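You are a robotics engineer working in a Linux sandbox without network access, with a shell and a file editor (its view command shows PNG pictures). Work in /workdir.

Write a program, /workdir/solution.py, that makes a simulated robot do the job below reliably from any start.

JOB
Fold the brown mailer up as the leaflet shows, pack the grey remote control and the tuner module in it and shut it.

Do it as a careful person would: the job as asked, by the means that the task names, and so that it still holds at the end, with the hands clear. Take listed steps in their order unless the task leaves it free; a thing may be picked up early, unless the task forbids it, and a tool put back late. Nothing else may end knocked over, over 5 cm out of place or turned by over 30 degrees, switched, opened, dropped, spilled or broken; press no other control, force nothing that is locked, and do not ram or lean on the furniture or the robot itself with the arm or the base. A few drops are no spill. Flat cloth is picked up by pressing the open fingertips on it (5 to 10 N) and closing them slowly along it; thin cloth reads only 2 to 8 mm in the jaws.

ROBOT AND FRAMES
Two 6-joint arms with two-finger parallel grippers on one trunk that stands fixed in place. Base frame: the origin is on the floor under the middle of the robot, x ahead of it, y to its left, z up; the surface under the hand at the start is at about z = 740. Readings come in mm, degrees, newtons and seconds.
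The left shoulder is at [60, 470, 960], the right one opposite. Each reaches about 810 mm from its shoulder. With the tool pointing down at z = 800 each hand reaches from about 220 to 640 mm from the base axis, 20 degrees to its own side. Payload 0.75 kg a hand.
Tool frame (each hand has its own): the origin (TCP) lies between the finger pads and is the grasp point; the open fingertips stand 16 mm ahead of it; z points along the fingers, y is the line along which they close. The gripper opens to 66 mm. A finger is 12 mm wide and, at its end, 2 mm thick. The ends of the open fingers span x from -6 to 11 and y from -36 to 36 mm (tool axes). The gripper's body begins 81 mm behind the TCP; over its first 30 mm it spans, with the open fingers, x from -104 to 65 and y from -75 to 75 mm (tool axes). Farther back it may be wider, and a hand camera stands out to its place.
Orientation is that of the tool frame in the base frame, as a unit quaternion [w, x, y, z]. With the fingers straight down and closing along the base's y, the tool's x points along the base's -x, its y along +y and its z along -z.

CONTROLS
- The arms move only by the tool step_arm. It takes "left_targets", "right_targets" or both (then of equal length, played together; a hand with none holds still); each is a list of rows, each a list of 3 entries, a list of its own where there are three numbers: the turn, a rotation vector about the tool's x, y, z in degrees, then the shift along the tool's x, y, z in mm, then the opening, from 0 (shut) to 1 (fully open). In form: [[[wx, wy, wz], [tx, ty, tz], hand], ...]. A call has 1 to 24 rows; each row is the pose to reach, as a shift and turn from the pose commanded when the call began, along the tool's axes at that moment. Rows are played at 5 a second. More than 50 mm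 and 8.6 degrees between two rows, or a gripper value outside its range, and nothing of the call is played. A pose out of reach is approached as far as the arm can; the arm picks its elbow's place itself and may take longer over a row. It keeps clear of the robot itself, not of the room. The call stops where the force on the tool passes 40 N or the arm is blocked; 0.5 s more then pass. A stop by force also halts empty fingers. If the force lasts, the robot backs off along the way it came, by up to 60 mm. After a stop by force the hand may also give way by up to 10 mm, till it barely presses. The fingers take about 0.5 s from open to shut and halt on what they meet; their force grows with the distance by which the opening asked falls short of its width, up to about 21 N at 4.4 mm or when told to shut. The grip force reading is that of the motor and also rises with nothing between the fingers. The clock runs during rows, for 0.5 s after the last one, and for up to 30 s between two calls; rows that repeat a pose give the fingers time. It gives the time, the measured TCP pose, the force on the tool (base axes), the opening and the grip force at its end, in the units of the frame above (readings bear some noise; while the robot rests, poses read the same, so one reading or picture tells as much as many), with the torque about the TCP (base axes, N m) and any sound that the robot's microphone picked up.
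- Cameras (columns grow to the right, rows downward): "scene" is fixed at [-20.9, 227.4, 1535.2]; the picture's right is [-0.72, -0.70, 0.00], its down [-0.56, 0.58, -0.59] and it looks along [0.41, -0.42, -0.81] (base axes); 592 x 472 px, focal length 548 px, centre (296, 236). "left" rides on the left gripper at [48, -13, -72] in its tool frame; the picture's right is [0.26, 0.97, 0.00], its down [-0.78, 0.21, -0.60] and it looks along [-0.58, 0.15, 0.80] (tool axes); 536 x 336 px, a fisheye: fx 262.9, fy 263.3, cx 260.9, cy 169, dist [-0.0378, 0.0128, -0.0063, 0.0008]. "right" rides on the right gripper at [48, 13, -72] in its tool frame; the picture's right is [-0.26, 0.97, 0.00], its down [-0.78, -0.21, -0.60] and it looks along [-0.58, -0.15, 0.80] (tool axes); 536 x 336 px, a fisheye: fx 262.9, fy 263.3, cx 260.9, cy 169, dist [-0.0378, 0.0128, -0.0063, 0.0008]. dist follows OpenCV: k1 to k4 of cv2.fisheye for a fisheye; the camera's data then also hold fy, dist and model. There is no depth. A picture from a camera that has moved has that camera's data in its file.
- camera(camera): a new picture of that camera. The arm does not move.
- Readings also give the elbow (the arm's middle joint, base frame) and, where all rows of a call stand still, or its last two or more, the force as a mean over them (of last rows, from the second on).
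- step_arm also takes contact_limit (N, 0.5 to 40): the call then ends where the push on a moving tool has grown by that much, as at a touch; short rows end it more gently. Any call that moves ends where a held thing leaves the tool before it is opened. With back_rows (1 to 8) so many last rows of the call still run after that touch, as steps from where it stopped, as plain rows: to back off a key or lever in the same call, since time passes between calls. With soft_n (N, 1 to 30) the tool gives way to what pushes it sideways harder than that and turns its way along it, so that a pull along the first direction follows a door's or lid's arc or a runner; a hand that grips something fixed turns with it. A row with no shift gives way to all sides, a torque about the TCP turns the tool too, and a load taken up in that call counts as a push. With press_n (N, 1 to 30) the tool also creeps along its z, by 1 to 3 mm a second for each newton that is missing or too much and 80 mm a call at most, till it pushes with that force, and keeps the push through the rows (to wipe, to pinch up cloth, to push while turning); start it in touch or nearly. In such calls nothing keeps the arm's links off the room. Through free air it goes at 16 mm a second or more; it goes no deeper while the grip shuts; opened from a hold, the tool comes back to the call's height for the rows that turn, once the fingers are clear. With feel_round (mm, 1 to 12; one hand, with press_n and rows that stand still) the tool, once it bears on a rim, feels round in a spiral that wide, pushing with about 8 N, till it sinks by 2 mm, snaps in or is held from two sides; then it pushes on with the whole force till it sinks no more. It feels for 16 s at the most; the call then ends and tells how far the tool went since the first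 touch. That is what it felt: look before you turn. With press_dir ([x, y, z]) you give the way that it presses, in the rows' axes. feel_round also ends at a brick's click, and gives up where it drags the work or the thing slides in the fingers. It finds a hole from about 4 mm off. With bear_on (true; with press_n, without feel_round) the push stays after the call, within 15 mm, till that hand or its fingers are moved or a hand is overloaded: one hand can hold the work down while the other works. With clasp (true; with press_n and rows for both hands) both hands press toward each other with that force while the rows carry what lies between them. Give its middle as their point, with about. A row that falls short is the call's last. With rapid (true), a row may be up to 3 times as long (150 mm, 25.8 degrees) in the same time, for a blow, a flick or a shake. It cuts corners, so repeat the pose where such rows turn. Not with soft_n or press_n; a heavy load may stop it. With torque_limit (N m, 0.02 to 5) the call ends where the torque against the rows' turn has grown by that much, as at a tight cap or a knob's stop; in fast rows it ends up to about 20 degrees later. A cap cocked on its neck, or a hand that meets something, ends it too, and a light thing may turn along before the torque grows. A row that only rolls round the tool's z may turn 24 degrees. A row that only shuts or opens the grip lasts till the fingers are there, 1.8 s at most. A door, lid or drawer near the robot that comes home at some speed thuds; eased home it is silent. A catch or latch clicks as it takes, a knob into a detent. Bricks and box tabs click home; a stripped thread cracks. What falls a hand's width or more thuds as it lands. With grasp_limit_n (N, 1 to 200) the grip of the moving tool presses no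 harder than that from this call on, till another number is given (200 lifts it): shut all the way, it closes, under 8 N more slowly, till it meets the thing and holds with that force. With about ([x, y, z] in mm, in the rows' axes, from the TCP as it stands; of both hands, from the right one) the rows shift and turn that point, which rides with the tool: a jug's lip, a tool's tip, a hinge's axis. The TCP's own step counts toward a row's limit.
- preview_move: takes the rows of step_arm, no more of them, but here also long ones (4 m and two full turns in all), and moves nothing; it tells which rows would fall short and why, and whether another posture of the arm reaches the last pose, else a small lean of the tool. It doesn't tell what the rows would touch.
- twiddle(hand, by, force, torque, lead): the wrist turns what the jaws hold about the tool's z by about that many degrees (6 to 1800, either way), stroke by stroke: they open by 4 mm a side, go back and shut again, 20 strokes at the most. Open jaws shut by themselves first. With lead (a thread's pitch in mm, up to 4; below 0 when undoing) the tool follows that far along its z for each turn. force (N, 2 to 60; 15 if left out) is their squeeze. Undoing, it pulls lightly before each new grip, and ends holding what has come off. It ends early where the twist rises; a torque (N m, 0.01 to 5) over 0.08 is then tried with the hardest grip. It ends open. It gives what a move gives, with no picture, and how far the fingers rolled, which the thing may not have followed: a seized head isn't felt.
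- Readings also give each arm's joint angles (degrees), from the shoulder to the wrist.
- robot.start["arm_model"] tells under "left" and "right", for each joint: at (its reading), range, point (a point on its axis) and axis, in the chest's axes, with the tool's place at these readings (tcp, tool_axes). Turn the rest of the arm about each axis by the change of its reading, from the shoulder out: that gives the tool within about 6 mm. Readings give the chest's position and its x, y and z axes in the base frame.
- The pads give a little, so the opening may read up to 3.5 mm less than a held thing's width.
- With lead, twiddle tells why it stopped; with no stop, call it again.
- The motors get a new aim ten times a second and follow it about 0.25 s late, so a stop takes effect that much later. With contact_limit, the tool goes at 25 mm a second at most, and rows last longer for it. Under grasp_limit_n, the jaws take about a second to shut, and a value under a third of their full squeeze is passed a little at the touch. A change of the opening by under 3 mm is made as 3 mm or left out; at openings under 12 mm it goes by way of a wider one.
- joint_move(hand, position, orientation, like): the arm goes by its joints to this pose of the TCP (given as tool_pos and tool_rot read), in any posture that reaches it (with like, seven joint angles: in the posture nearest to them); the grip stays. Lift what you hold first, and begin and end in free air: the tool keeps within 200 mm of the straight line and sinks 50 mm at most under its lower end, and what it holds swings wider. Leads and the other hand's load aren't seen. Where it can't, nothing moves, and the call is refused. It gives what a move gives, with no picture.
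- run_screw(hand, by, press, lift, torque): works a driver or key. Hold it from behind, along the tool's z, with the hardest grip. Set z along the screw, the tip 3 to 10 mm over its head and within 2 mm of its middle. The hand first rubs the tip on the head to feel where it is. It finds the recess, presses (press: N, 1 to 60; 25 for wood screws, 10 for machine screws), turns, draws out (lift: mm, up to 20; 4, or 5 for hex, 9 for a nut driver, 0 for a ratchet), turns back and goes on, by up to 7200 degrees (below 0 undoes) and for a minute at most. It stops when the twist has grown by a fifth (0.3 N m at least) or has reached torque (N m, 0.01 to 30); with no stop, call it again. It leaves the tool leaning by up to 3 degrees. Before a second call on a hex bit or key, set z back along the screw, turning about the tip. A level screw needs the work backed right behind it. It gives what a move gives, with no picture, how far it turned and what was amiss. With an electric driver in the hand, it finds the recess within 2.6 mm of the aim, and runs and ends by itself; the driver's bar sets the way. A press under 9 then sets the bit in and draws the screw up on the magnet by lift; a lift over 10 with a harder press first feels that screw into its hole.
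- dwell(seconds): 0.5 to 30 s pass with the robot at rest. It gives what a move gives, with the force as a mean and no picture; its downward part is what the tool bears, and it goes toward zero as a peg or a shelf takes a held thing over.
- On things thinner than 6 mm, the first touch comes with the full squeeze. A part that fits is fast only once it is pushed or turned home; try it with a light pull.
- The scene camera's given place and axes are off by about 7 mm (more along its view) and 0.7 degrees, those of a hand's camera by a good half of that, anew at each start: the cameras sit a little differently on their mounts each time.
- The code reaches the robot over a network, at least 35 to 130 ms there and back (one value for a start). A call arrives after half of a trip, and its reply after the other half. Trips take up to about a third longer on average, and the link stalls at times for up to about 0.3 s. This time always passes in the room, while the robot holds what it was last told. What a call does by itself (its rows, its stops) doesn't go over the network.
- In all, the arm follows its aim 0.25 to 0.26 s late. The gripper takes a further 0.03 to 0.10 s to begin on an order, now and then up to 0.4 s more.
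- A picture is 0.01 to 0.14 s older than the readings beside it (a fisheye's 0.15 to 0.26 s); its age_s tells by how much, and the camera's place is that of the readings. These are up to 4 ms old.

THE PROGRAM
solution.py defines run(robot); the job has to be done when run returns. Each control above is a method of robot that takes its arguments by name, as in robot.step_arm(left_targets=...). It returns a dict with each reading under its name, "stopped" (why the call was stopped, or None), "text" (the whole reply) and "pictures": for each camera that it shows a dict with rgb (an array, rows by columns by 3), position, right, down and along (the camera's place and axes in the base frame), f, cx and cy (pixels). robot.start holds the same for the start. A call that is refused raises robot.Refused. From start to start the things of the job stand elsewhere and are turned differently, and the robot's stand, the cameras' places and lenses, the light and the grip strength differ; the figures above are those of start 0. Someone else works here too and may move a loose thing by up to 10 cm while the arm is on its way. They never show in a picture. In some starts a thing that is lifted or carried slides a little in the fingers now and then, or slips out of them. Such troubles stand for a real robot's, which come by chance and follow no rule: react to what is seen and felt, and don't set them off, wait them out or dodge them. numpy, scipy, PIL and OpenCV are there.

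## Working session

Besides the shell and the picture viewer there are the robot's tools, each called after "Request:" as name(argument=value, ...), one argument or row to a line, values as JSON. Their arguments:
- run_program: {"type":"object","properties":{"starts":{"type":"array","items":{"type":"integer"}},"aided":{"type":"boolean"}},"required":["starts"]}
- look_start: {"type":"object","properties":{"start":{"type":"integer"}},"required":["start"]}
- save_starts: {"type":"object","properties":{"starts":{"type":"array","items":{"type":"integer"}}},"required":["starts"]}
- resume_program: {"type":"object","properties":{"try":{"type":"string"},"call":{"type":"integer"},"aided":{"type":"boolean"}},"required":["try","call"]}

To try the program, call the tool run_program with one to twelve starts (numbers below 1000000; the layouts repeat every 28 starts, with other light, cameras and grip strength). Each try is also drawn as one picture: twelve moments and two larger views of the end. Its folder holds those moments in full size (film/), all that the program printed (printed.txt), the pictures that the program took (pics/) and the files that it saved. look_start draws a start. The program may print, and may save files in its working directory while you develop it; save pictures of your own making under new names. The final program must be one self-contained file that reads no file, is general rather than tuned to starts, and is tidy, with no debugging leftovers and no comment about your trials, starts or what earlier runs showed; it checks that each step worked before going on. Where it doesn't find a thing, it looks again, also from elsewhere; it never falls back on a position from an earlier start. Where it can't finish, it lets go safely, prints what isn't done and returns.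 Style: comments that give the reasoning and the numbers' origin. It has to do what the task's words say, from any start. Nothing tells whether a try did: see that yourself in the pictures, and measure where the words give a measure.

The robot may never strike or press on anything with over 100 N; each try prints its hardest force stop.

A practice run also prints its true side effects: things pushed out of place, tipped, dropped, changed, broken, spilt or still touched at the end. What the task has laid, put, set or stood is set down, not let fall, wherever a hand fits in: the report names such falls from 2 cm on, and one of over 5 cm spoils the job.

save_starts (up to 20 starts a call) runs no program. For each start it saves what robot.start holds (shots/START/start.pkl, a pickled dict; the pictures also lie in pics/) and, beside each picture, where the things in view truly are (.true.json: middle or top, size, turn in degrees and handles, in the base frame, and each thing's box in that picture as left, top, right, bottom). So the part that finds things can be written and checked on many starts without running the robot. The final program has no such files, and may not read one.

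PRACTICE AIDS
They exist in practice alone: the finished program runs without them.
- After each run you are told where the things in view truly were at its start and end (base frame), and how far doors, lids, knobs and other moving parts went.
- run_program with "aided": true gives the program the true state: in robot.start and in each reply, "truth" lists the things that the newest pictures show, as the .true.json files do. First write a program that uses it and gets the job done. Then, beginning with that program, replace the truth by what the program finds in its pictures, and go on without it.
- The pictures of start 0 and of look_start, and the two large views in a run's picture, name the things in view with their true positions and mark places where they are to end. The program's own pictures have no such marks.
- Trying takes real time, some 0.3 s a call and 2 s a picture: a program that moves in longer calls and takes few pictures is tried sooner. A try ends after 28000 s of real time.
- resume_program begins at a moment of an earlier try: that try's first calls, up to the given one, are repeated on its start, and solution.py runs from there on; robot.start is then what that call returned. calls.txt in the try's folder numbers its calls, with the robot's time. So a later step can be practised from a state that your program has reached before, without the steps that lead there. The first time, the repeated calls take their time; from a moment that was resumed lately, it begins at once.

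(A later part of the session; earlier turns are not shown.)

View /workdir/v/a.png

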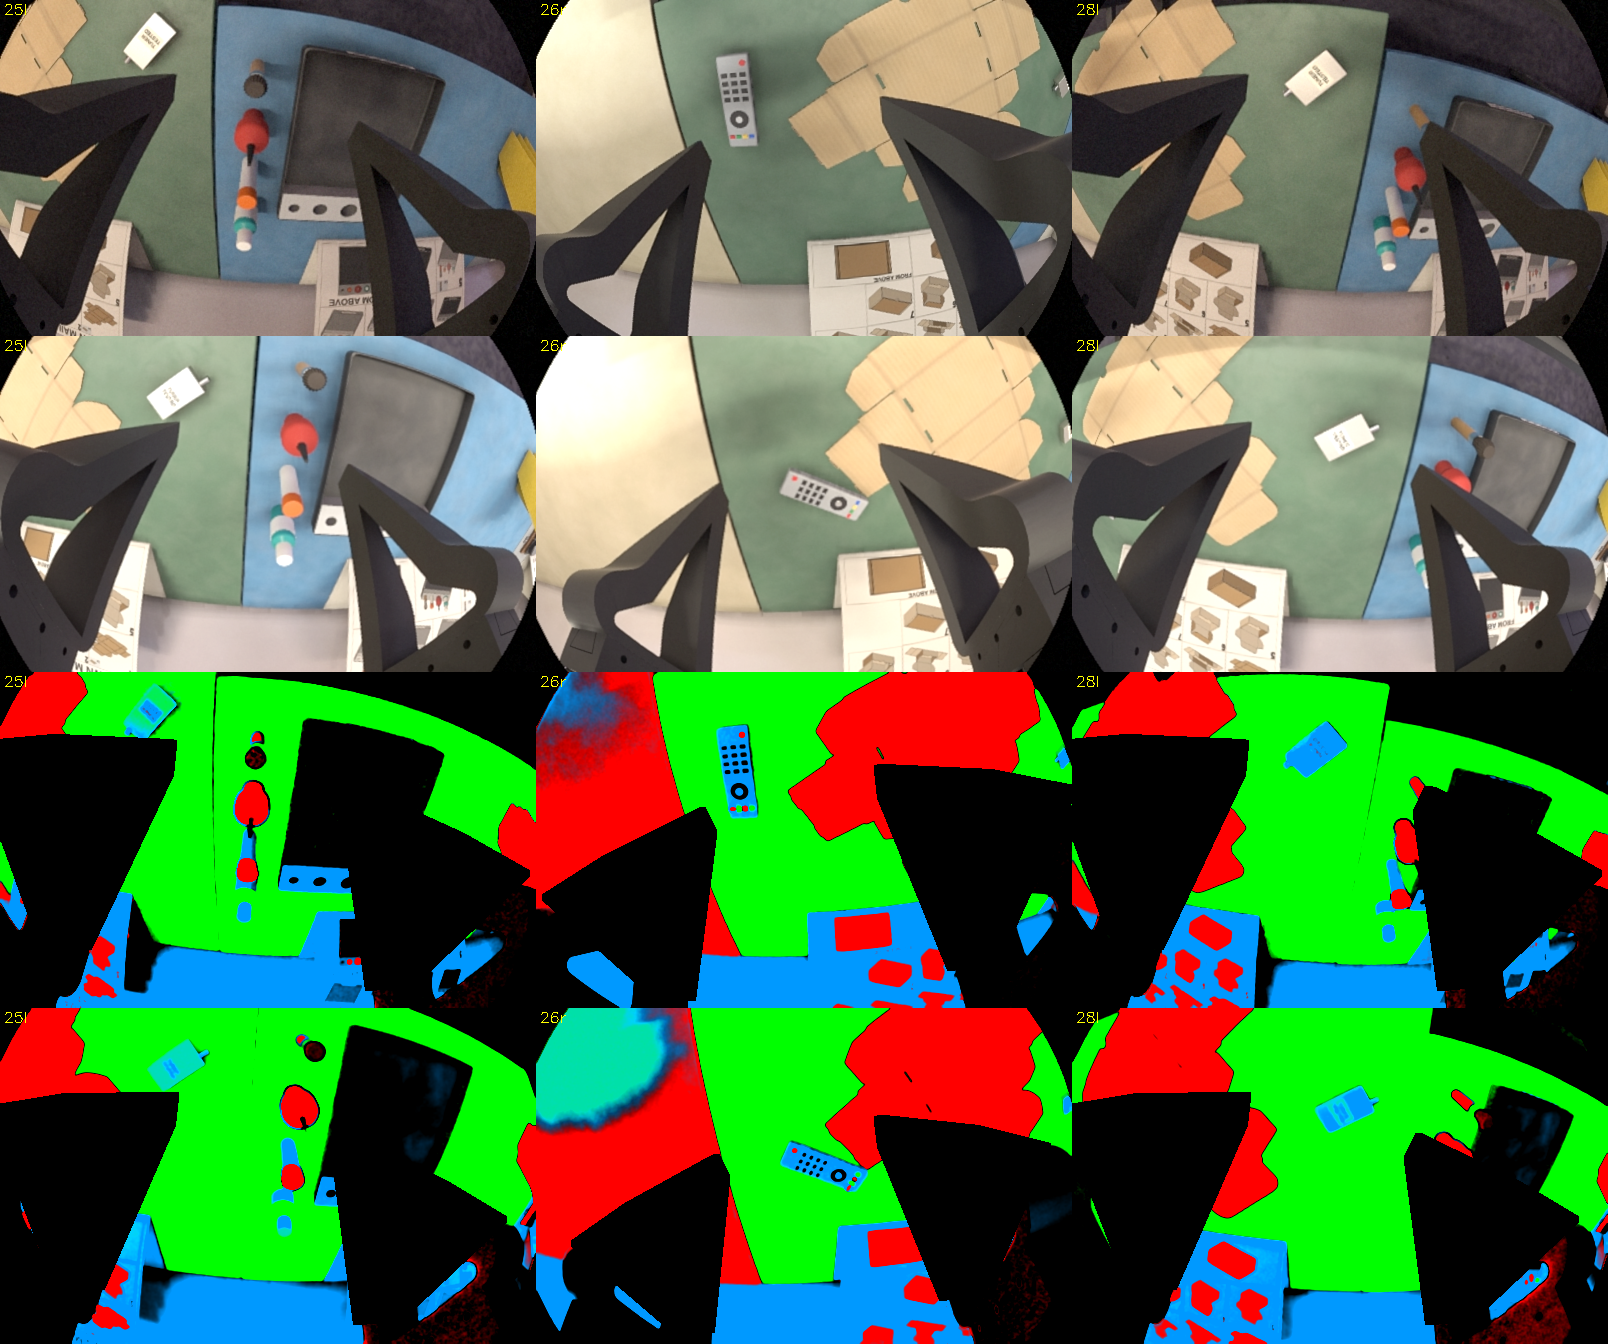

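```bash
cd /workdir && wc -l src/* && cat src/a_head.py src/b_model.py
```

```text
  118 src/a_head.py
   72 src/b_model.py
  264 src/c_vision.py
  256 src/d_arms.py
  133 src/e_bench.py
  186 src/f_setup.py
  292 src/g_fold.py
  242 src/h_pack.py
  105 src/probe.py
 1668 total
"""Fold the brown mailer, pack the remote control and the tuner module, and shut the lid.

Units are mm, degrees and newtons. Poses are 4x4 matrices.

The mailer's own frame has its origin on the table under the middle of the floor panel, X toward
the lid, Y to the left and z up. Moves are written once, for the left hand on the left side, and
mirrored for the right hand.
"""
import re
from collections import namedtuple

import cv2
import numpy as np
from scipy.ndimage import map_coordinates
from scipy.optimize import least_squares
from scipy.spatial.transform import Rotation

inv, norm = np.linalg.inv, np.linalg.norm
X_AXIS, Y_AXIS, Z_AXIS = np.eye(3)
TABLE = 740.0


class Trouble(Exception):
    """A move was stopped or cannot be made, or a step did not work."""


class Slipped(Trouble):
    """What the hand carried has left it."""


# ------------------------------------------------------------------------------------ geometry

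def vec(*values):
    return np.array(values, float)


def cos_sin(angle):
    return np.cos(np.radians(angle)), np.sin(np.radians(angle))


def rot(axis, angle):
    """Turn about an axis (Rodrigues' formula)."""
    x, y, z = np.asarray(axis, float) / norm(axis)
    c, s = cos_sin(angle)
    K = vec((0, -z, y), (z, 0, -x), (-y, x, 0))
    return np.eye(3) + s * K + (1 - c) * K @ K


def from_rotvec(w):
    return Rotation.from_rotvec(w, degrees=True).as_matrix()


def to_rotvec(R):
    return Rotation.from_matrix(R).as_rotvec(degrees=True)


def pose(p=(0, 0, 0), R=np.eye(3)):
    T = np.eye(4)
    T[:3, :3], T[:3, 3] = R, p
    return T


def from_six(v):
    """Pose from a shift and a rotation vector."""
    return pose(v[:3], from_rotvec(v[3:]))


def to_six(T):
    return np.r_[T[:3, 3], to_rotvec(T[:3, :3])]


def on_table(x, y, yaw):
    return pose((x, y, TABLE), rot(Z_AXIS, yaw))


def planar(v):
    """Shift in x and y, and turn about z."""
    return pose((v[0], v[1], 0), rot(Z_AXIS, v[2]))


def yaw_of(T):
    return np.degrees(np.arctan2(T[1, 0], T[0, 0]))


def apply(T, points):
    return np.asarray(points, float) @ T[:3, :3].T + T[:3, 3]


def turn_about(point, axis, angle):
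    R = rot(axis, angle)
    return pose(vec(*point) - R @ vec(*point), R)


def blend(T0, T1, share):
    return T0 @ from_six(share * to_six(inv(T0) @ T1))


def gap(T0, T1):
    """Distance and angle between two poses."""
    d = to_six(inv(T0) @ T1)
    return norm(d[:3]), norm(d[3:])


def aim(heading, pitch, roll=0.0):
    """Tool axes for fingers that point along a heading and by pitch below level.

    With roll 0 the jaws are level and the hand's camera is underneath.
    """
    return rot(Z_AXIS, heading) @ rot(Y_AXIS, 90 + pitch) @ rot(Z_AXIS, roll)


def dense(corners, step):
    """Points round a polygon, at most step apart."""
    corners = np.asarray(corners, float)
    return np.concatenate([np.linspace(a, b, int(norm(b - a) / step) + 1, endpoint=False)
                           for a, b in zip(corners, np.roll(corners, -1, 0))])


# ---------------------------------------------------------------------------- mailer and goods

CARD = 2.8                      # thickness of the corrugated card
HALF = CARD / 2
# Creases of the flat blank, as measured on it, in the mailer's frame.
WALL_X, LID_X, TUCK_X, END_X = 56.4, 117.6, 227.2, 282.0
EAR_Y, SIDE_Y, WING_Y = 90.0, 93.3, 82.4


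def blank_panels():
    """name: (parent, a point on its crease, the crease's axis, outline); parents come first."""
    def both_sides(half):
        return half + [(x, -y) for x, y in reversed(half)]

    def both_ends(half):
        return half + [(-x, y) for x, y in reversed(half)]

    front = [(-107.5, .1), (-108.8, 5), (-112.5, 8.7), (-117.5, 10), (-117.5, EAR_Y), (-WALL_X, EAR_Y)]
    tuck = [(TUCK_X, 78.5), (260, 78.5), (268.4, 76.8), (275.6, 72), (280.3, 65), (END_X, 56.5)]
    ear = [(60.5, EAR_Y), (60.5, 140), (63, 143), (99.5, 143), (113.3, 118.5), (115.3, EAR_Y)]
    inner = [(54, 161.2), (51, 221), (40, 221), (38, 224), (21, 224), (19, 221)]
    wing = [(120.7, WING_Y), (122.3, 92), (127.5, 103.5), (136.5, 114), (149.5, 125), (166, 135),
            (202.5, 135), (220.5, WING_Y)]
    panels = {
        'floor': (None, None, None, both_sides([(-WALL_X, SIDE_Y), (WALL_X, SIDE_Y)])),
        'front': ('floor', (-WALL_X, 0, 0), Y_AXIS, both_sides(front)),
        'back': ('floor', (WALL_X, 0, 0), -Y_AXIS, both_sides([(WALL_X, EAR_Y), (LID_X, EAR_Y)])),
        'lid': ('back', (LID_X, 0, 0), -Y_AXIS, both_sides([(LID_X, WING_Y), (TUCK_X, WING_Y)])),
        'tuck': ('lid', (TUCK_X, 0, 0), -Y_AXIS, both_sides(tuck))}
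    for side, sign in (('left', 1), ('right', -1)):
        for name, parent, crease, outline in (
                ('front ear', 'front', EAR_Y, [(-x, y) for x, y in ear]),
                ('back ear', 'back', EAR_Y, ear),
                ('outer', 'floor', SIDE_Y, both_ends([(58, SIDE_Y), (58, 154.4)])),
                ('top', f'{side} outer', 154.4, both_ends([(54, 154.4), (54, 161.2)])),
                ('inner', f'{side} top', 161.2, both_ends(inner)),
                ('wing', 'lid', WING_Y, wing)):
            panels[f'{side} {name}'] = (parent, (0, sign * crease, 0), sign * X_AXIS,
                                        [(x, sign * y) for x, y in outline])
    return panels


PANELS = blank_panels()
RIMS = {name: dense(panel[3], 4) for name, panel in PANELS.items()}
GOODS = {'tuner module': (40, 80, 17), 'remote control': (42, 132, 17)}      # width, length, height


def panel_frames(angles):
    """Where each panel's middle plane goes, in the mailer's frame, at these crease angles."""
    frames = {'floor': pose((0, 0, HALF))}
    for name, (parent, point, axis, _) in PANELS.items():
        if parent:
            frames[name] = frames[parent] @ turn_about(point, axis, angles.get(name, 0.0))
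    return frames


def mailer_faces(B, angles):
    """Both faces of every panel, as polygons in the room, for a mailer at pose B."""
    frames = panel_frames(angles)
    return [apply(B @ frames[name], np.c_[rim, np.full(len(rim), z)])
            for name, rim in RIMS.items() for z in (-HALF, HALF)]


def block_faces(T, size):
    """Faces of a block that stands at pose T with its width along x."""
    w, l, h = size[0] / 2, size[1] / 2, size[2]
    ring = [(w, l), (-w, l), (-w, -l), (w, -l)]
    faces = [[(*c, z) for c in ring] for z in (0, h)]
    faces += [[(*a, 0), (*b, 0), (*b, h), (*a, h)] for a, b in zip(ring, ring[1:] + ring[:1])]
    return [apply(T, dense(face, 3)) for face in faces]
```

```bash
cd /workdir && cat src/c_vision.py
```

```text
# -------------------------------------------------------------------------------------- vision

def ramp(value, zero, one):
    return np.clip((value - zero) / (one - zero), 0, 1).astype(np.float32)


def sample(image, uv):
    return map_coordinates(image, [uv[..., 1], uv[..., 0]], order=1)


def stated_pose(picture):
    """A camera's pose as the picture gives it (its axes are rounded, hence the SVD)."""
    U, _, V = np.linalg.svd(np.c_[picture['right'], picture['down'], picture['along']])
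    return pose(picture['position'], U @ V)


class View:
    """A picture, its camera's pose, and how much each pixel looks like card, mat or grey."""

    def __init__(self, picture, camera, fingers=()):
        self.picture, self.camera = picture, camera
        self.shape = picture['rgb'].shape[:2]
        # Ratios of the channels do not change with shade. The green mat is in every picture and
        # serves as the white balance: its log ratios are taken to be -0.19 and 0.19.
        rgb = cv2.GaussianBlur(picture['rgb'].astype(np.float32), (0, 0), .8) + 4
        red, yellow = np.log(rgb[..., 0] / rgb[..., 1]), np.log(rgb[..., 1] / rgb[..., 2])
        light = rgb.max(-1)
        green = (red < -.1) & (yellow > .03) & (light > 40)
        mat_light = 100.0
        if green.sum() > 1500:
            red -= np.median(red[green]) + .19
            yellow -= np.median(yellow[green]) - .19
            mat_light = np.median(light[green])
        # Then grey things lie near (0.04, 0.02) and card near (0.15, 0.26).
        brown = .4 * red + .9 * yellow
        seen = np.ones(self.shape, np.uint8)
        for finger in fingers:
            cv2.fillConvexPoly(seen, cv2.convexHull(self.lens(finger).astype(np.int32)), 0)
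        self.seen = cv2.erode(seen, np.ones((7, 7), np.uint8)).astype(np.float32)
        lit = ramp(light, 25, 45) * self.seen           # darker pixels are the robot, or noise
        self.mat = ramp(red, 0, -.09) * lit
        self.card = ramp(brown, .11, .18) * ramp(red, 0, .06) * lit
        self.grey = ((1 - ramp(brown, .11, .18)) * ramp(red, -.09, -.02)
                     * ramp(light / mat_light, .75, 1.05) * self.seen)
        self.card_only = self.card - np.maximum(self.mat, self.grey)
        self.warmth = rgb[..., 0] - rgb[..., 1]

    def lens(self, points):
        """Pixels of points given in the camera's axes."""
        p = self.picture
        side = np.hypot(points[..., 0], points[..., 1]) + 1e-9
        if 'dist' in p:
            angle = np.minimum(np.arctan2(side, points[..., 2]), 1.6)
            scale = angle * np.polyval([*p['dist'][::-1], 1], angle ** 2) / side
        else:
            scale = 1 / np.maximum(points[..., 2], 1)
        return points[..., :2] * scale[..., None] * (p['f'], p.get('fy', p['f'])) + (p['cx'], p['cy'])

    def project(self, points):
        return self.lens(apply(inv(self.camera), points))

    def cover(self, polygons):
        """Mask of the pixels that polygons (in pixels) cover."""
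        mask = np.zeros(self.shape, np.uint8)
        for polygon in polygons:
            cv2.fillPoly(mask, [np.round(polygon * 16).astype(np.int32)], 1, shift=4)
        return mask


class Plan:
    """A grid over the part of the table that the arms reach, to look at pictures from above."""
    CELL = 3.0
    X0, Y0 = 120.0, -620.0
    X, Y = np.meshgrid(np.arange(X0, 800, CELL), np.arange(Y0, 560, CELL))

    @classmethod
    def of(cls, view, image, height):
        points = np.stack([cls.X, cls.Y, np.full(cls.X.shape, TABLE + height)], -1)
        return sample(image, view.project(points)).astype(np.float32)

    @classmethod
    def cover(cls, polygons, grow=0):
        mask = np.zeros(cls.X.shape, np.uint8)
        for polygon in polygons:
            cv2.fillPoly(mask, [np.round((polygon[:, :2] - (cls.X0, cls.Y0)) / cls.CELL).astype(np.int32)], 1)
        return cls.grown(mask, grow)

    @classmethod
    def grown(cls, mask, by):
        return cv2.distanceTransform((mask == 0).astype(np.uint8), cv2.DIST_L2, 5) * cls.CELL <= by

    @classmethod
    def search(cls, inside, outside, polygons, yaws, rim, allowed=True):
        """Best place of a flat shape: 'inside' is to fill it and 'outside' a band round it.

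        rim gives the band's inner and outer distance. Returns a score of at most 1, and the pose.
        """
        n = int((max(norm(p[:, :2], axis=1).max() for p in polygons) + rim[1]) / cls.CELL) + 1
        best = (-1.0, None)
        for yaw in yaws:
            shape = np.zeros((2 * n + 1, 2 * n + 1), np.uint8)
            for p in polygons:
                cv2.fillPoly(shape, [np.round((p @ rot(Z_AXIS, yaw).T)[:, :2] / cls.CELL + n).astype(np.int32)], 1)
            band = cls.grown(shape, rim[1]) & ~cls.grown(shape, rim[0])
            score = sum(cv2.filter2D(image, -1, np.float32(part / part.sum()), borderType=cv2.BORDER_CONSTANT)
                        for image, part in ((inside, shape), (outside, band))) / 2 * allowed
            at = np.unravel_index(score.argmax(), score.shape)
            if score[at] > best[0]:
                best = (float(score[at]), on_table(cls.X[at], cls.Y[at], yaw))
        return best


def find_blank(view):
    """Score and rough pose of the flat blank; hidden parts count neither for nor against it."""
    evidence = Plan.of(view, view.card - view.mat, CARD)
    return Plan.search(evidence, -evidence, mailer_faces(np.eye(4), {})[::2], range(-180, 180, 5), (0, 25))


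def match_outline(view, polygons, inside, outside, contrast, reach):
    """Pair the silhouette of polygons (in pixels) with steps from inside to outside in the picture.

    Returns the indices of the paired points, their outward normals, their distances from the
    step, and how many silhouette points were in view.
    """
    mask = view.cover(polygons).astype(np.float32)
    uv = np.concatenate(polygons)
    along = np.concatenate([np.roll(p, -1, 0) - np.roll(p, 1, 0) for p in polygons])
    normal = along[:, ::-1] * (1, -1) / (norm(along, axis=1, keepdims=True) + 1e-9)
    normal *= np.where(sample(mask, uv + 2 * normal) > .5, -1, 1)[:, None]
    keep = (sample(view.seen, uv + 3 * normal) > .9) & (sample(view.seen, uv - 3 * normal) > .9)
    keep &= (sample(mask, uv - 1.5 * normal) > .9) & (sample(mask, uv - 3 * normal) > .9)
    keep &= (sample(mask, uv + 1.3 * normal) < .3) & (sample(mask, uv + 4 * normal) < .1)
    index = np.flatnonzero(keep)
    offsets = np.arange(-reach, reach + .1, .5)
    line = uv[index, None] + normal[index, None] * np.arange(-reach - 3, reach + 3.1, .5)[:, None]
    a, b, c = (sample(image, line) for image in (inside, outside, contrast))
    n = len(offsets)
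    step = (a[:, :n] + a[:, 2:n + 2]) * (b[:, 10:n + 10] + b[:, 12:]) / 4
    slope = c[:, 4:n + 4] - c[:, 8:n + 8]
    best = np.argmax(step * slope * np.exp(-(offsets / reach) ** 2), 1).clip(1, n - 2)
    rows = np.arange(len(index))
    before, peak, after = (slope[rows, best + k] for k in (-1, 0, 1))
    distance = offsets[best] + (.25 * (before - after) / np.minimum(before - 2 * peak + after, -1e-6)).clip(-.5, .5)
    good = (step[rows, best] > .4) & (peak > 0)
    return index[good], normal[index[good]], distance[good], len(index)


class Fit:
    """Bends a model onto its silhouette in a picture (robust Gauss-Newton with a prior).

    model(x) gives polygons in the camera's axes; sigma is how far each x may be from zero;
    reaches are the search distances, in pixels, of the rounds.
    """

    def __init__(self, view, model, sigma, evidence, reaches):
        sigma = np.asarray(sigma, float)
        self.x, self.count, self.share, self.error = np.zeros(len(sigma)), 0, 0.0, np.inf
        for reach in reaches:
            polygons = [view.lens(p) for p in model(self.x)]
            index, normal, distance, in_view = match_outline(view, polygons, *evidence, reach)
            if len(index) < 12:
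                self.count = 0
                return
            uv = np.concatenate(polygons)[index]
            J = np.stack([((view.lens(np.concatenate(model(self.x + d))[index]) - uv) * normal).sum(1) / .05
                          for d in .05 * np.eye(len(sigma))], 1)
            # Neighbouring points err together, so each counts as if it were several times worse.
            scale, step = max(reach / 5, .6), np.zeros(len(sigma))
            for _ in range(8):
                weight = 1 / (1 + ((J @ step - distance) / scale) ** 2) / (2 * scale) ** 2
                self.information = J.T * weight @ J
                step = np.linalg.solve(self.information + np.diag(sigma ** -2),
                                       J.T @ (weight * distance) - self.x / sigma ** 2)
            self.x = self.x + step
            miss = abs(J @ step - distance)
            self.count, self.error = int((miss < 1.5).sum()), float(np.median(miss))
            self.share = self.count / in_view

    def spread(self):
        """How uncertain each x is from the picture alone."""
        return np.sqrt(np.diag(inv(self.information + 1e-4 * np.eye(len(self.x)))))


def card_evidence(view):
    return view.card, np.maximum(view.mat, view.grey), view.warmth


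def fit_camera(view, B, rough):
    """Where the camera truly is, from the outline of the flat blank at B."""
    faces = mailer_faces(B, {})
    camera = view.camera
    if rough:
        # An uncalibrated hand is up to 6 degrees and 25 mm off, which looks like 10 degrees.
        points = np.stack([Plan.X, Plan.Y, np.full(Plan.X.shape, TABLE + CARD)], -1)
        blank = Plan.cover(faces)
        inner, outer = blank & Plan.grown(~blank, 12), Plan.grown(blank, 12) & ~blank
        sign = np.r_[np.ones(inner.sum()), -np.ones(outer.sum())][::7]
        points = apply(inv(camera), np.r_[points[inner], points[outer]][::7])
        evidence = view.card - view.mat
        tilts = np.arange(-12, 12.1, 1.5)
        turns = [from_rotvec((a, b, c)) for a in tilts for b in tilts for c in (-6, -3, 0, 3, 6)]
        camera = camera @ pose(R=max(turns, key=lambda R: sample(evidence, view.lens(points @ R)) @ sign))

    def model(x):
        to_camera = inv(camera @ from_six(x))
        return [apply(to_camera, face) for face in faces]

    fit = Fit(view, model, (20, 20, 20, 6, 6, 6), card_evidence(view), (18, 12, 8, 5, 3, 3))
    return camera @ from_six(fit.x), fit


def overlap(view, B, angles):
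    """Pixels of card, less those of anything else, within the mailer's silhouette."""
    mask = view.cover([view.project(face) for face in mailer_faces(B, angles)[::2]])
    return (mask * view.card_only).sum()


def scan_crease(view, B, angles, name, choices):
    """The best of these angles for a crease; a slight pull toward the expected one settles ties."""
    return float(max(choices, key=lambda a: overlap(view, B, {**angles, name: a}) - abs(a - angles.get(name, 0))))


def scan_place(view, B, angles):
    """The best pose for a mailer that may have been moved by 10 cm."""
    shifts = range(-112, 113, 16)
    return max((B @ planar((x, y, yaw)) for x in shifts for y in shifts for yaw in range(-20, 21, 10)),
               key=lambda T: overlap(view, T, angles))


def fit_mailer(view, B, angles, loose, reach=20):
    """Pose and crease angles of the mailer, starting from B and angles.

    loose tells for each crease that may have turned by how many degrees.
    """
    names = list(loose)

    def state(x):
        return B @ planar(x), {**angles, **{n: angles.get(n, 0.0) + d for n, d in zip(names, x[3:])}}

    def model(x):
        T, turned = state(x)
        return mailer_faces(inv(view.camera) @ T, turned)

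    reaches = [r for r in (20, 14, 9, 6, 4, 3, 3) if r <= reach]
    fit = Fit(view, model, [10, 10, 4, *loose.values()], card_evidence(view), reaches)
    return *state(fit.x), fit


def find_block(view, size, allowed, level=0.0):
    """Score and rough pose of a grey block that lies within the allowed cells of the plan."""
    grey = Plan.of(view, view.grey, level + size[2])
    ground = Plan.of(view, np.maximum(view.mat, view.card), level + size[2])
    # The band begins 8 mm out, because a side of the block shows beside its top.
    return Plan.search(grey - ground, ground - grey, block_faces(np.eye(4), size)[:1], range(0, 180, 6), (8, 20), allowed)


def fit_block(view, T, size):
    """A grey block's pose from its outline, starting from T."""
    ground = np.maximum(view.mat, view.card)
    fit = Fit(view, lambda x: block_faces(inv(view.camera) @ T @ planar(x), size), (8, 8, 6),
              (view.seen - ground, ground, view.grey - ground), (12, 8, 5, 4))
    return T @ planar(fit.x), fit
```

```bash
cd /workdir && cat src/d_arms.py src/e_bench.py
```

```text
# ---------------------------------------------------------------------------------------- arms

# The links after each of the six moving joints, from the robot's arm model, and the joints' ranges
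# (the wrist is kept on one side of straight, so that it never has to flip).
LINKS = vec((0, 0, 0), (59.4, 0, 299.9), (0, 0, 300), (0, 0, 0), (0, 0, 0), (0, 0, 199.8))
JOINT_MIN, JOINT_MAX = vec(-175, -104, 2, -175, 6, -175), vec(175, 70, 178, 175, 126, 175)
# Identified for these arms: degrees by which friction makes a joint trail its command, and
# N m per degree with which it pulls toward it.
JOINT_LAG = vec(.22, .6, .35, .15, .25, .15)
JOINT_STIFFNESS = vec(.75, 4.7, 4, .19, .7, .19)
# Likely sizes of the errors in the readings: joint zeros, the shoulder's place and tilt, the
# camera's place and tilt on the hand, and each joint's sag in degrees per N m.
ERROR_SIZES = vec(.7, .7, .7, 3, 3, 3, 8, 8, 8, .6, .6, .6, 3, 3, 6, .4, .4, .4, .01, .1, .15, .6, .4, .01)
OPEN = 66.0
TIP = vec(2, 0, 16.5)           # where the shut fingertips meet, in the tool's axes
# Corners of a finger up to its widest part; y is counted outward from its pad.
FINGER = vec(*[(x, y, z) for xs, ys, z in (((-3, 8), (0, 2), 16.5), ((-17, 19), (4, 20), -20),
                                           ((-25, 26), (6, 25), -42)) for x in xs for y in ys])

# What a hand is to do: its true pose, its opening (0 to 1) and the force that it is to exert.
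Row = namedtuple('Row', 'pose grip force', defaults=(np.zeros(3),))
# A row as the motors get it: the joint angles, their lead over friction, and the pose to command.
Order = namedtuple('Order', 'row joints lead command')


def joint_margin(q):
    return -180.0 if q is None else float(min((q - JOINT_MIN).min(), (JOINT_MAX - q).min()))


class Arm:
    """One arm: its kinematics, the errors of its readings, and its last order."""

    def __init__(self, name, sign, reply):
        self.name, self.sign = name, sign
        self.mirror = np.diag((1.0, sign, 1.0))
        self.shoulder = vec(60, 470 * sign, 960)
        self.axes = [-sign * Z_AXIS, Y_AXIS, Y_AXIS, -sign * Z_AXIS, Y_AXIS, -sign * Z_AXIS]
        camera_axes = vec((.256 * sign, -.775, -.577), (.967, .206 * sign, .153 * sign), (0, -.597, .802))
        self.mount = pose((48, -12.8 * sign, -71.7), Rotation.from_matrix(camera_axes).as_matrix())
        self.errors = np.zeros(len(ERROR_SIZES))
        self.read(reply)
        self.stand(self.width / OPEN)

    def read(self, reply):
        self.joints = np.delete(reply[f'{self.name}_joint angles'], 2)      # the third is fixed
        turn = Rotation.from_quat(np.roll(reply[f'{self.name}_tool_rot'], -1))
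        self.reading = pose(reply[f'{self.name}_tool_pos'], turn.as_matrix())
        self.width = reply[f'{self.name}_grip_width']

    def stand(self, grip):
        """At the start and after a stop, the robot's command is the pose that it reads."""
        self.order = Order(Row(self.tool(), min(grip, 1.0)), self.joints, np.zeros(6), self.reading)

    @property
    def row(self):
        return self.order.row

    def chain(self, q):
        """The tool's pose at these joint angles, and a point on and the way of each joint's axis."""
        p, R, points, axes = self.shoulder, np.eye(3), [], []
        for angle, axis, link in zip(q, self.axes, LINKS):
            points.append(p)
            axes.append(R @ axis)
            R = R @ rot(axis, angle)
            p = p + R @ link
        return pose(p, R), np.array(points), np.array(axes)

    def solve(self, T):
        """Joint angles for a pose as it would read, or None if it is too far away."""
        wrist = T[:3, 3] - T[:3, :3] @ LINKS[5] - self.shoulder
        upper, fore, offset = norm(LINKS[1]), norm(LINKS[2]), np.arctan2(LINKS[1][0], LINKS[1][2])
        c = (wrist @ wrist - upper ** 2 - fore ** 2) / (2 * upper * fore)
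        if abs(c) > 1:
            return None
        bend = np.arccos(c)
        lift = np.arctan2(norm(wrist[:2]), wrist[2]) - np.arctan2(fore * np.sin(bend), upper + fore * c)
        swing = np.arctan2(wrist[1], wrist[0])
        M = (rot(Z_AXIS, np.degrees(swing)) @ rot(Y_AXIS, np.degrees(lift + bend))).T @ T[:3, :3]
        return np.degrees([-self.sign * swing, lift - offset, bend + offset,
                           -self.sign * np.arctan2(M[1, 2], M[0, 2]), np.arccos(M[2, 2].clip(-1, 1)),
                           -self.sign * np.arctan2(M[2, 1], -M[2, 0])])

    def weights(self, q):
        """N m that the upper arm, forearm and hand (0.8, 0.75 and 0.9 kg) put on each joint."""
        T, points, axes = self.chain(q)
        masses = ((1, .8, (points[1] + points[2]) / 2), (2, .75, .55 * points[2] + .45 * points[3]),
                  (4, .9, points[3] + 90 * T[:3, 2]))
        return sum(kg * 9.81e-3 * np.cross(middle - points, axes)[:, 2] * (np.arange(6) <= last)
                   for last, kg, middle in masses)

    def true_pose(self, q, errors, weights):
        """Where the tool is when the joints read q."""
        shoulder = pose(self.shoulder) @ from_six(errors[6:12]) @ pose(-self.shoulder)
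        return shoulder @ self.chain(q + errors[:6] + weights * errors[18:])[0]

    def pose_at(self, q):
        return self.true_pose(q, self.errors, self.weights(q))

    def tool(self):
        """Where the tool is now. The pose reading is finer than the joint readings."""
        q = self.solve(self.reading)
        return self.pose_at(self.joints if q is None else q)

    def joints_for(self, T):
        """Joint readings at which the tool truly has pose T, or None."""
        guess = T
        for _ in range(3):
            q = self.solve(guess)
            if q is None:
                return None
            guess = guess @ inv(self.pose_at(q)) @ T
        return self.solve(guess)

    def margin(self, T):
        """Degrees left to the nearest joint limit at pose T; negative if it is out of reach."""
        return joint_margin(self.joints_for(T))

    def next_order(self, last, row):
        """The order that brings the tool from the last one to a row.

        The joints are springs, so the command has to lie beyond the wanted pose: by their friction
        in the way they last moved, and by as much as they give under the wanted force.
        """
        q = self.joints_for(row.pose)
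        if joint_margin(q) < 1 or abs(q - last.joints).max() > 100:
            raise Trouble(f'the {self.name} hand cannot reach {row.pose[:3, 3].round()}')
        lead = np.clip(last.lead + 4 * (q - last.joints), -JOINT_LAG, JOINT_LAG)
        T, points, axes = self.chain(q)
        give = np.cross(axes, apply(T, TIP) - points) @ row.force / 1000 / JOINT_STIFFNESS
        return Order(row, q, lead, self.chain(q + lead + give)[0])

    def line(self, rows, mm=30, deg=6):
        """Rows in straight lines through the given ones, at most mm and deg apart."""
        path, start = [], self.row.pose
        for row in rows:
            distance, angle = gap(start, row.pose)
            n = int(max(distance / mm, angle / deg)) + 1
            path += [row._replace(pose=blend(start, row.pose, k / n)) for k in range(1, n + 1)]
            start = row.pose
        return path

    def swing(self, row):
        """Rows to a far pose with all joints turning evenly, which keeps them within their ranges."""
        start, end = self.order.joints, self.joints_for(row.pose)
        if joint_margin(end) < 1:
            raise Trouble(f'the {self.name} hand cannot reach {row.pose[:3, 3].round()}')
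        shares = np.linspace(0, 1, int(abs(end - start).max() / 3) + 2)
        poses = [self.pose_at(start + s * (end - start)) for s in shares]
        steps = np.cumsum([0] + [max(gap(a, b) / vec(30, 6)) + 1e-6 for a, b in zip(poses, poses[1:])])
        shares = np.interp(np.linspace(0, steps[-1], int(steps[-1]) + 2)[1:], steps, shares)
        return [row._replace(pose=self.pose_at(start + s * (end - start))) for s in shares]


class Rig:
    """Moves both arms and takes pictures."""

    def __init__(self, robot):
        self.robot = robot
        self.arms = self.left, self.right = Arm('left', 1, robot.start), Arm('right', -1, robot.start)
        self.clicks = 0

    def other(self, arm):
        return self.right if arm is self.left else self.left

    @staticmethod
    def orders_for(paths):
        """Orders for paths played together, with rows put in between where a step is too long."""
        orders = {arm: [arm.order] for arm in paths}
        for i in range(max(map(len, paths.values()))):
            moves = {arm: (orders[arm][-1], arm.next_order(orders[arm][-1], path[min(i, len(path) - 1)]))
                     for arm, path in paths.items()}
            # The robot takes up to 50 mm and 8.6 degrees a row.
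            n = 1 + int(max(max(*gap(a.command, b.command) / vec(42, 7.8), abs(b.joints - a.joints).max() / 14)
                            for a, b in moves.values()))
            for arm, (a, b) in moves.items():
                for share in np.arange(1, n) / n:
                    row = Row(blend(a.row.pose, b.row.pose, share), b.row.grip,
                              a.row.force + share * (b.row.force - a.row.force))
                    orders[arm].append(arm.next_order(orders[arm][-1], row))
                orders[arm].append(arm.next_order(orders[arm][-1], b.row) if n > 1 else b)
        return {arm: path[1:] for arm, path in orders.items()}

    def play(self, paths, carrying=False, **options):
        """Play rows for one hand or both. Nothing moves unless all of them are within reach."""
        orders = self.orders_for(paths)
        while all(orders.values()):
            targets = {}
            for arm, path in orders.items():
                steps = [to_six(inv(arm.order.command) @ order.command).tolist() for order in path[:24]]
                targets[f'{arm.name}_targets'] = [[s[3:], s[:3], float(o.row.grip)] for s, o in zip(steps, path)]
            reply = self.robot.step_arm(**targets, **options)
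            self.clicks += str(reply.get('heard')).count('click')
            for arm in self.arms:
                arm.read(reply)
            if reply['stopped']:
                orders = self.after_stop(reply['stopped'], orders, carrying)
                continue
            for arm, path in orders.items():
                arm.order, orders[arm] = path[:24][-1], path[24:]
            if any('out of reach' in key for key in reply):
                raise Trouble('the robot would not go all the way')

    def after_stop(self, why, orders, carrying):
        """Orders for the rest of a move that was cut short by card sliding out of the jaws.

        A stop also ends the other hand's push, so that is taken up again. Other stops are trouble.
        """
        number = re.search(r'row (\d+)', why)
        done = int(number[1]) if number else 1
        rest = {arm: [order.row for order in orders.get(arm, [arm.order])] for arm in self.arms}
        rest = {arm: rows[min(done, len(rows)) - 1:] for arm, rows in rest.items()}
        for arm in self.arms:
            arm.stand(rest[arm][0].grip)
        if 'left the tool' not in why:
            raise Trouble(why)
        if carrying:
            raise Slipped(why)
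        return self.orders_for(rest)

    def trace(self, arm, rows, **options):
        self.play({arm: list(rows)}, **options)

    def go(self, arm, *rows, mm=30, deg=6, wait=0, **options):
        """Straight lines through rows, then wait so many rows for the arm or the fingers."""
        self.trace(arm, arm.line(rows, mm, deg) + [rows[-1]] * wait, **options)

    def travel(self, arm, row, wait=0, **options):
        self.trace(arm, arm.swing(row) + [row] * wait, **options)

    def grip(self, arm, opening, **options):
        """Move only the fingers; three rows give them their half second."""
        self.trace(arm, [arm.row._replace(grip=opening)] * 3, **options)

    def press(self, arm, *forces):
        """Push down with these forces, one a row."""
        self.trace(arm, [arm.row._replace(force=-force * Z_AXIS) for force in forces])

    def rise(self, arm, height, **options):
        self.go(arm, Row(pose(height * Z_AXIS) @ arm.row.pose, arm.row.grip), **options)

    def park(self, *arms):
        """Open hands, pointing down, high up and 330 mm to their own side."""
        self.play({arm: arm.swing(Row(pose((330, 330 * arm.sign, 1000), aim(-20 * arm.sign, 90)), 1.0))
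                   for arm in arms})

    def look(self, arm=None):
        """A view from a hand's camera, or from the scene camera."""
        name = arm.name if arm else 'scene'
        picture = self.robot.camera(camera=name)['pictures'][name]
        if not arm:
            return View(picture, stated_pose(picture))
        arm.reading = stated_pose(picture) @ inv(arm.mount)
        mount = arm.mount @ from_six(arm.errors[12:18])
        fingers = [apply(inv(mount), (FINGER + (0, arm.width / 2, 0)) * (1, side, 1)) for side in (1, -1)]
        return View(picture, arm.tool() @ mount, fingers)


# --------------------------------------------------------------------- keeping track of the mailer

# Hand poses for pictures: the fingertips' x, y and z from the mailer, heading, pitch and roll.
# The first is the usual one, from which the whole mailer is in view. Calibration takes poses
# like those of the work, because the errors of the readings change with the posture.
OVERVIEWS = ((-70, 60, 200, -15, 88, 0), (-40, 150, 190, -60, 80, 0))
FIRST_SIGHTS = ((0, 90, 200, -20, 90, 0), (20, 70, 140, -40, 75, 70), (0, 150, 130, -90, 60, 0),
                (60, 120, 120, -100, 65, -70))
CLOSE_SIGHTS = (OVERVIEWS[0], (-60, 100, 100, -20, 70, 30), (0, 20, 100, -60, 60, 90), (0, 150, 100, -90, 60, 0),
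                (60, 120, 100, -110, 60, -70), (60, 80, 110, -70, 85, -80), (0, 20, 100, -60, 60, -90), OVERVIEWS[1])

# A picture of the flat blank: the joint readings, the camera's pose from the blank, how well that
# is known, and the number of the place where the blank lay.
Sighting = namedtuple('Sighting', 'arm joints weights camera sureness place')


class Bench(Rig):
    """The robot, and what it knows of the mailer: its pose B and its crease angles."""

    def __init__(self, robot):
        super().__init__(robot)
        self.B, self.angles = None, dict.fromkeys(list(PANELS)[1:], 0.0)
        self.sightings, self.places = [], []
        self.goods = {}

    def at(self, arm, point, R, grip=0.0, finger=0, force=(0, 0, 0)):
        """The row that puts the fingertips at a point; all in the mailer's frame, mirrored for the right hand.

        With finger 1 or -1 it is the tip of the finger on that side of the tool's y.
        """
        R = arm.mirror @ R @ arm.mirror
        tip = TIP + finger * arm.sign * grip * OPEN / 2 * Y_AXIS
        return Row(self.B @ pose(arm.mirror @ point - R @ tip, R), grip, self.B[:3, :3] @ arm.mirror @ force)

    def tip(self, arm):
        """Where the fingertips are, in the terms of at()."""
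        return arm.mirror @ apply(inv(self.B) @ arm.tool(), TIP)

    def find_blank(self):
        """Roughly; the scene camera is asked first, as it is less far off than the hands."""
        for height in (0, 90):
            self.play({arm: arm.swing(Row(pose((330, (330 - height) * arm.sign, 1000 + height),
                                               aim(-20 * arm.sign, 90)), 1.0)) for arm in self.arms})
            for arm in (None, *self.arms):
                score, self.B = find_blank(self.look(arm))
                if score > .55:
                    return
        raise Trouble('the flat mailer was not found')

    def calibrate(self, sights):
        """Learn the errors of both arms' readings from pictures of the flat blank.

        The left hand looks first and last, so if someone moves the blank meanwhile, the pictures
        disagree. Then they are dropped and taken again.
        """
        for _ in range(3):
            before = len(self.sightings), [arm.errors for arm in self.arms]
            self.places.append(self.B)
            if all(self.sight_blank(arm, some) for arm, some in
                   ((self.left, sights), (self.right, sights), (self.left, sights[:1]))):
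                return
            del self.sightings[before[0]:], self.places[-1]
            self.left.errors, self.right.errors = before[1]
            self.find_blank()
        raise Trouble('the arms could not be calibrated on the blank')

    def sight_blank(self, arm, sights):
        """Take pictures from these poses; tells whether most were good and agree with all before."""
        good, misfit = 0, 0.0
        for x, y, z, heading, pitch, roll in sights:
            R = arm.mirror @ aim(heading, pitch, roll) @ arm.mirror
            poses = [pose(self.B[:3, 3] + arm.mirror @ (x, y + nearer, z) - R @ TIP, R) for nearer in (0, 40, 80, 120)]
            self.travel(arm, Row(max(poses, key=lambda T: min(arm.margin(T), 10)), 1.0), wait=1)
            camera, fit = fit_camera(self.look(arm), self.B, sum(s.arm is arm for s in self.sightings) < 3)
            if fit.count > 60 and fit.share > .6:
                # Beside the picture's own error there is play in the joints: 0.4 mm and 0.12 degrees.
                spread = inv(fit.information) + np.diag(np.repeat((.4, .12), 3) ** 2)
                q = arm.solve(arm.reading)
                self.sightings.append(Sighting(arm, q, arm.weights(q), inv(self.B) @ camera,
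                                               np.linalg.cholesky(inv(spread)).T, len(self.places) - 1))
                good, misfit = good + 1, self.fit_errors()
        self.park(arm)
        return good > len(sights) / 2 and misfit < 6

    def fit_errors(self):
        """Fit the errors and the blank's places to all sightings; returns the worst one's misfit."""
        n = len(ERROR_SIZES)

        def unpack(x):
            return ({self.left: x[:n], self.right: x[n:2 * n]},
                    [B @ planar(d) for B, d in zip(self.places, x[2 * n:].reshape(-1, 3))])

        def misfits(x):
            errors, places = unpack(x * sizes)
            return np.concatenate([x] + [
                s.sureness @ to_six(inv(places[s.place] @ s.camera) @ s.arm.true_pose(s.joints, errors[s.arm], s.weights)
                                    @ s.arm.mount @ from_six(errors[s.arm][12:18])) for s in self.sightings])

        sizes = np.r_[ERROR_SIZES, ERROR_SIZES, (40, 40, 6) * len(self.places)]
        start = np.r_[self.left.errors, self.right.errors, (0, 0, 0) * len(self.places)] / sizes
        result = least_squares(misfits, start, loss='soft_l1', f_scale=2, max_nfev=8)
        errors, self.places = unpack(result.x * sizes)
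        self.B = self.places[-1]
        for arm in self.arms:
            arm.errors = errors[arm]
            arm.order = arm.order._replace(row=arm.row._replace(pose=arm.pose_at(arm.order.joints)))
        return norm(result.fun[len(sizes):].reshape(-1, 6), axis=1).max() / np.sqrt(6)

    def survey(self, arm, scans=None, sights=OVERVIEWS):
        """Measure the mailer's pose and creases anew; scans gives angles to try for doubtful creases."""
        for x, y, z, *angles in sights:
            self.travel(arm, self.at(arm, (x, y, z), aim(*angles), 1.0), wait=1)
            view = self.look(arm)
            if self.measure(view, self.B, scans) or self.measure(view, scan_place(view, self.B, self.angles), scans):
                return view
        raise Trouble('the mailer does not look as it should')

    def measure(self, view, B, scans):
        """Fit the mailer to a view, and keep the result if most of the silhouette agrees."""
        # A crease that has not been worked springs back flat; a worked one may rest some degrees off.
        loose = {name: 5 if abs(angle) > 5 else 1 for name, angle in self.angles.items()}
        angles = self.angles
        for _ in range(2):
            for name, choices in (scans or {}).items():
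                angles = {**angles, name: scan_crease(view, B, angles, name, choices)}
                loose[name] = 8
            B, angles, fit = fit_mailer(view, B, angles, loose)
        if fit.count < 60 or fit.share < .5:
            return False
        self.B, self.angles = B, {name: angle if loose[name] > 1 else 0.0 for name, angle in angles.items()}
        return True
```

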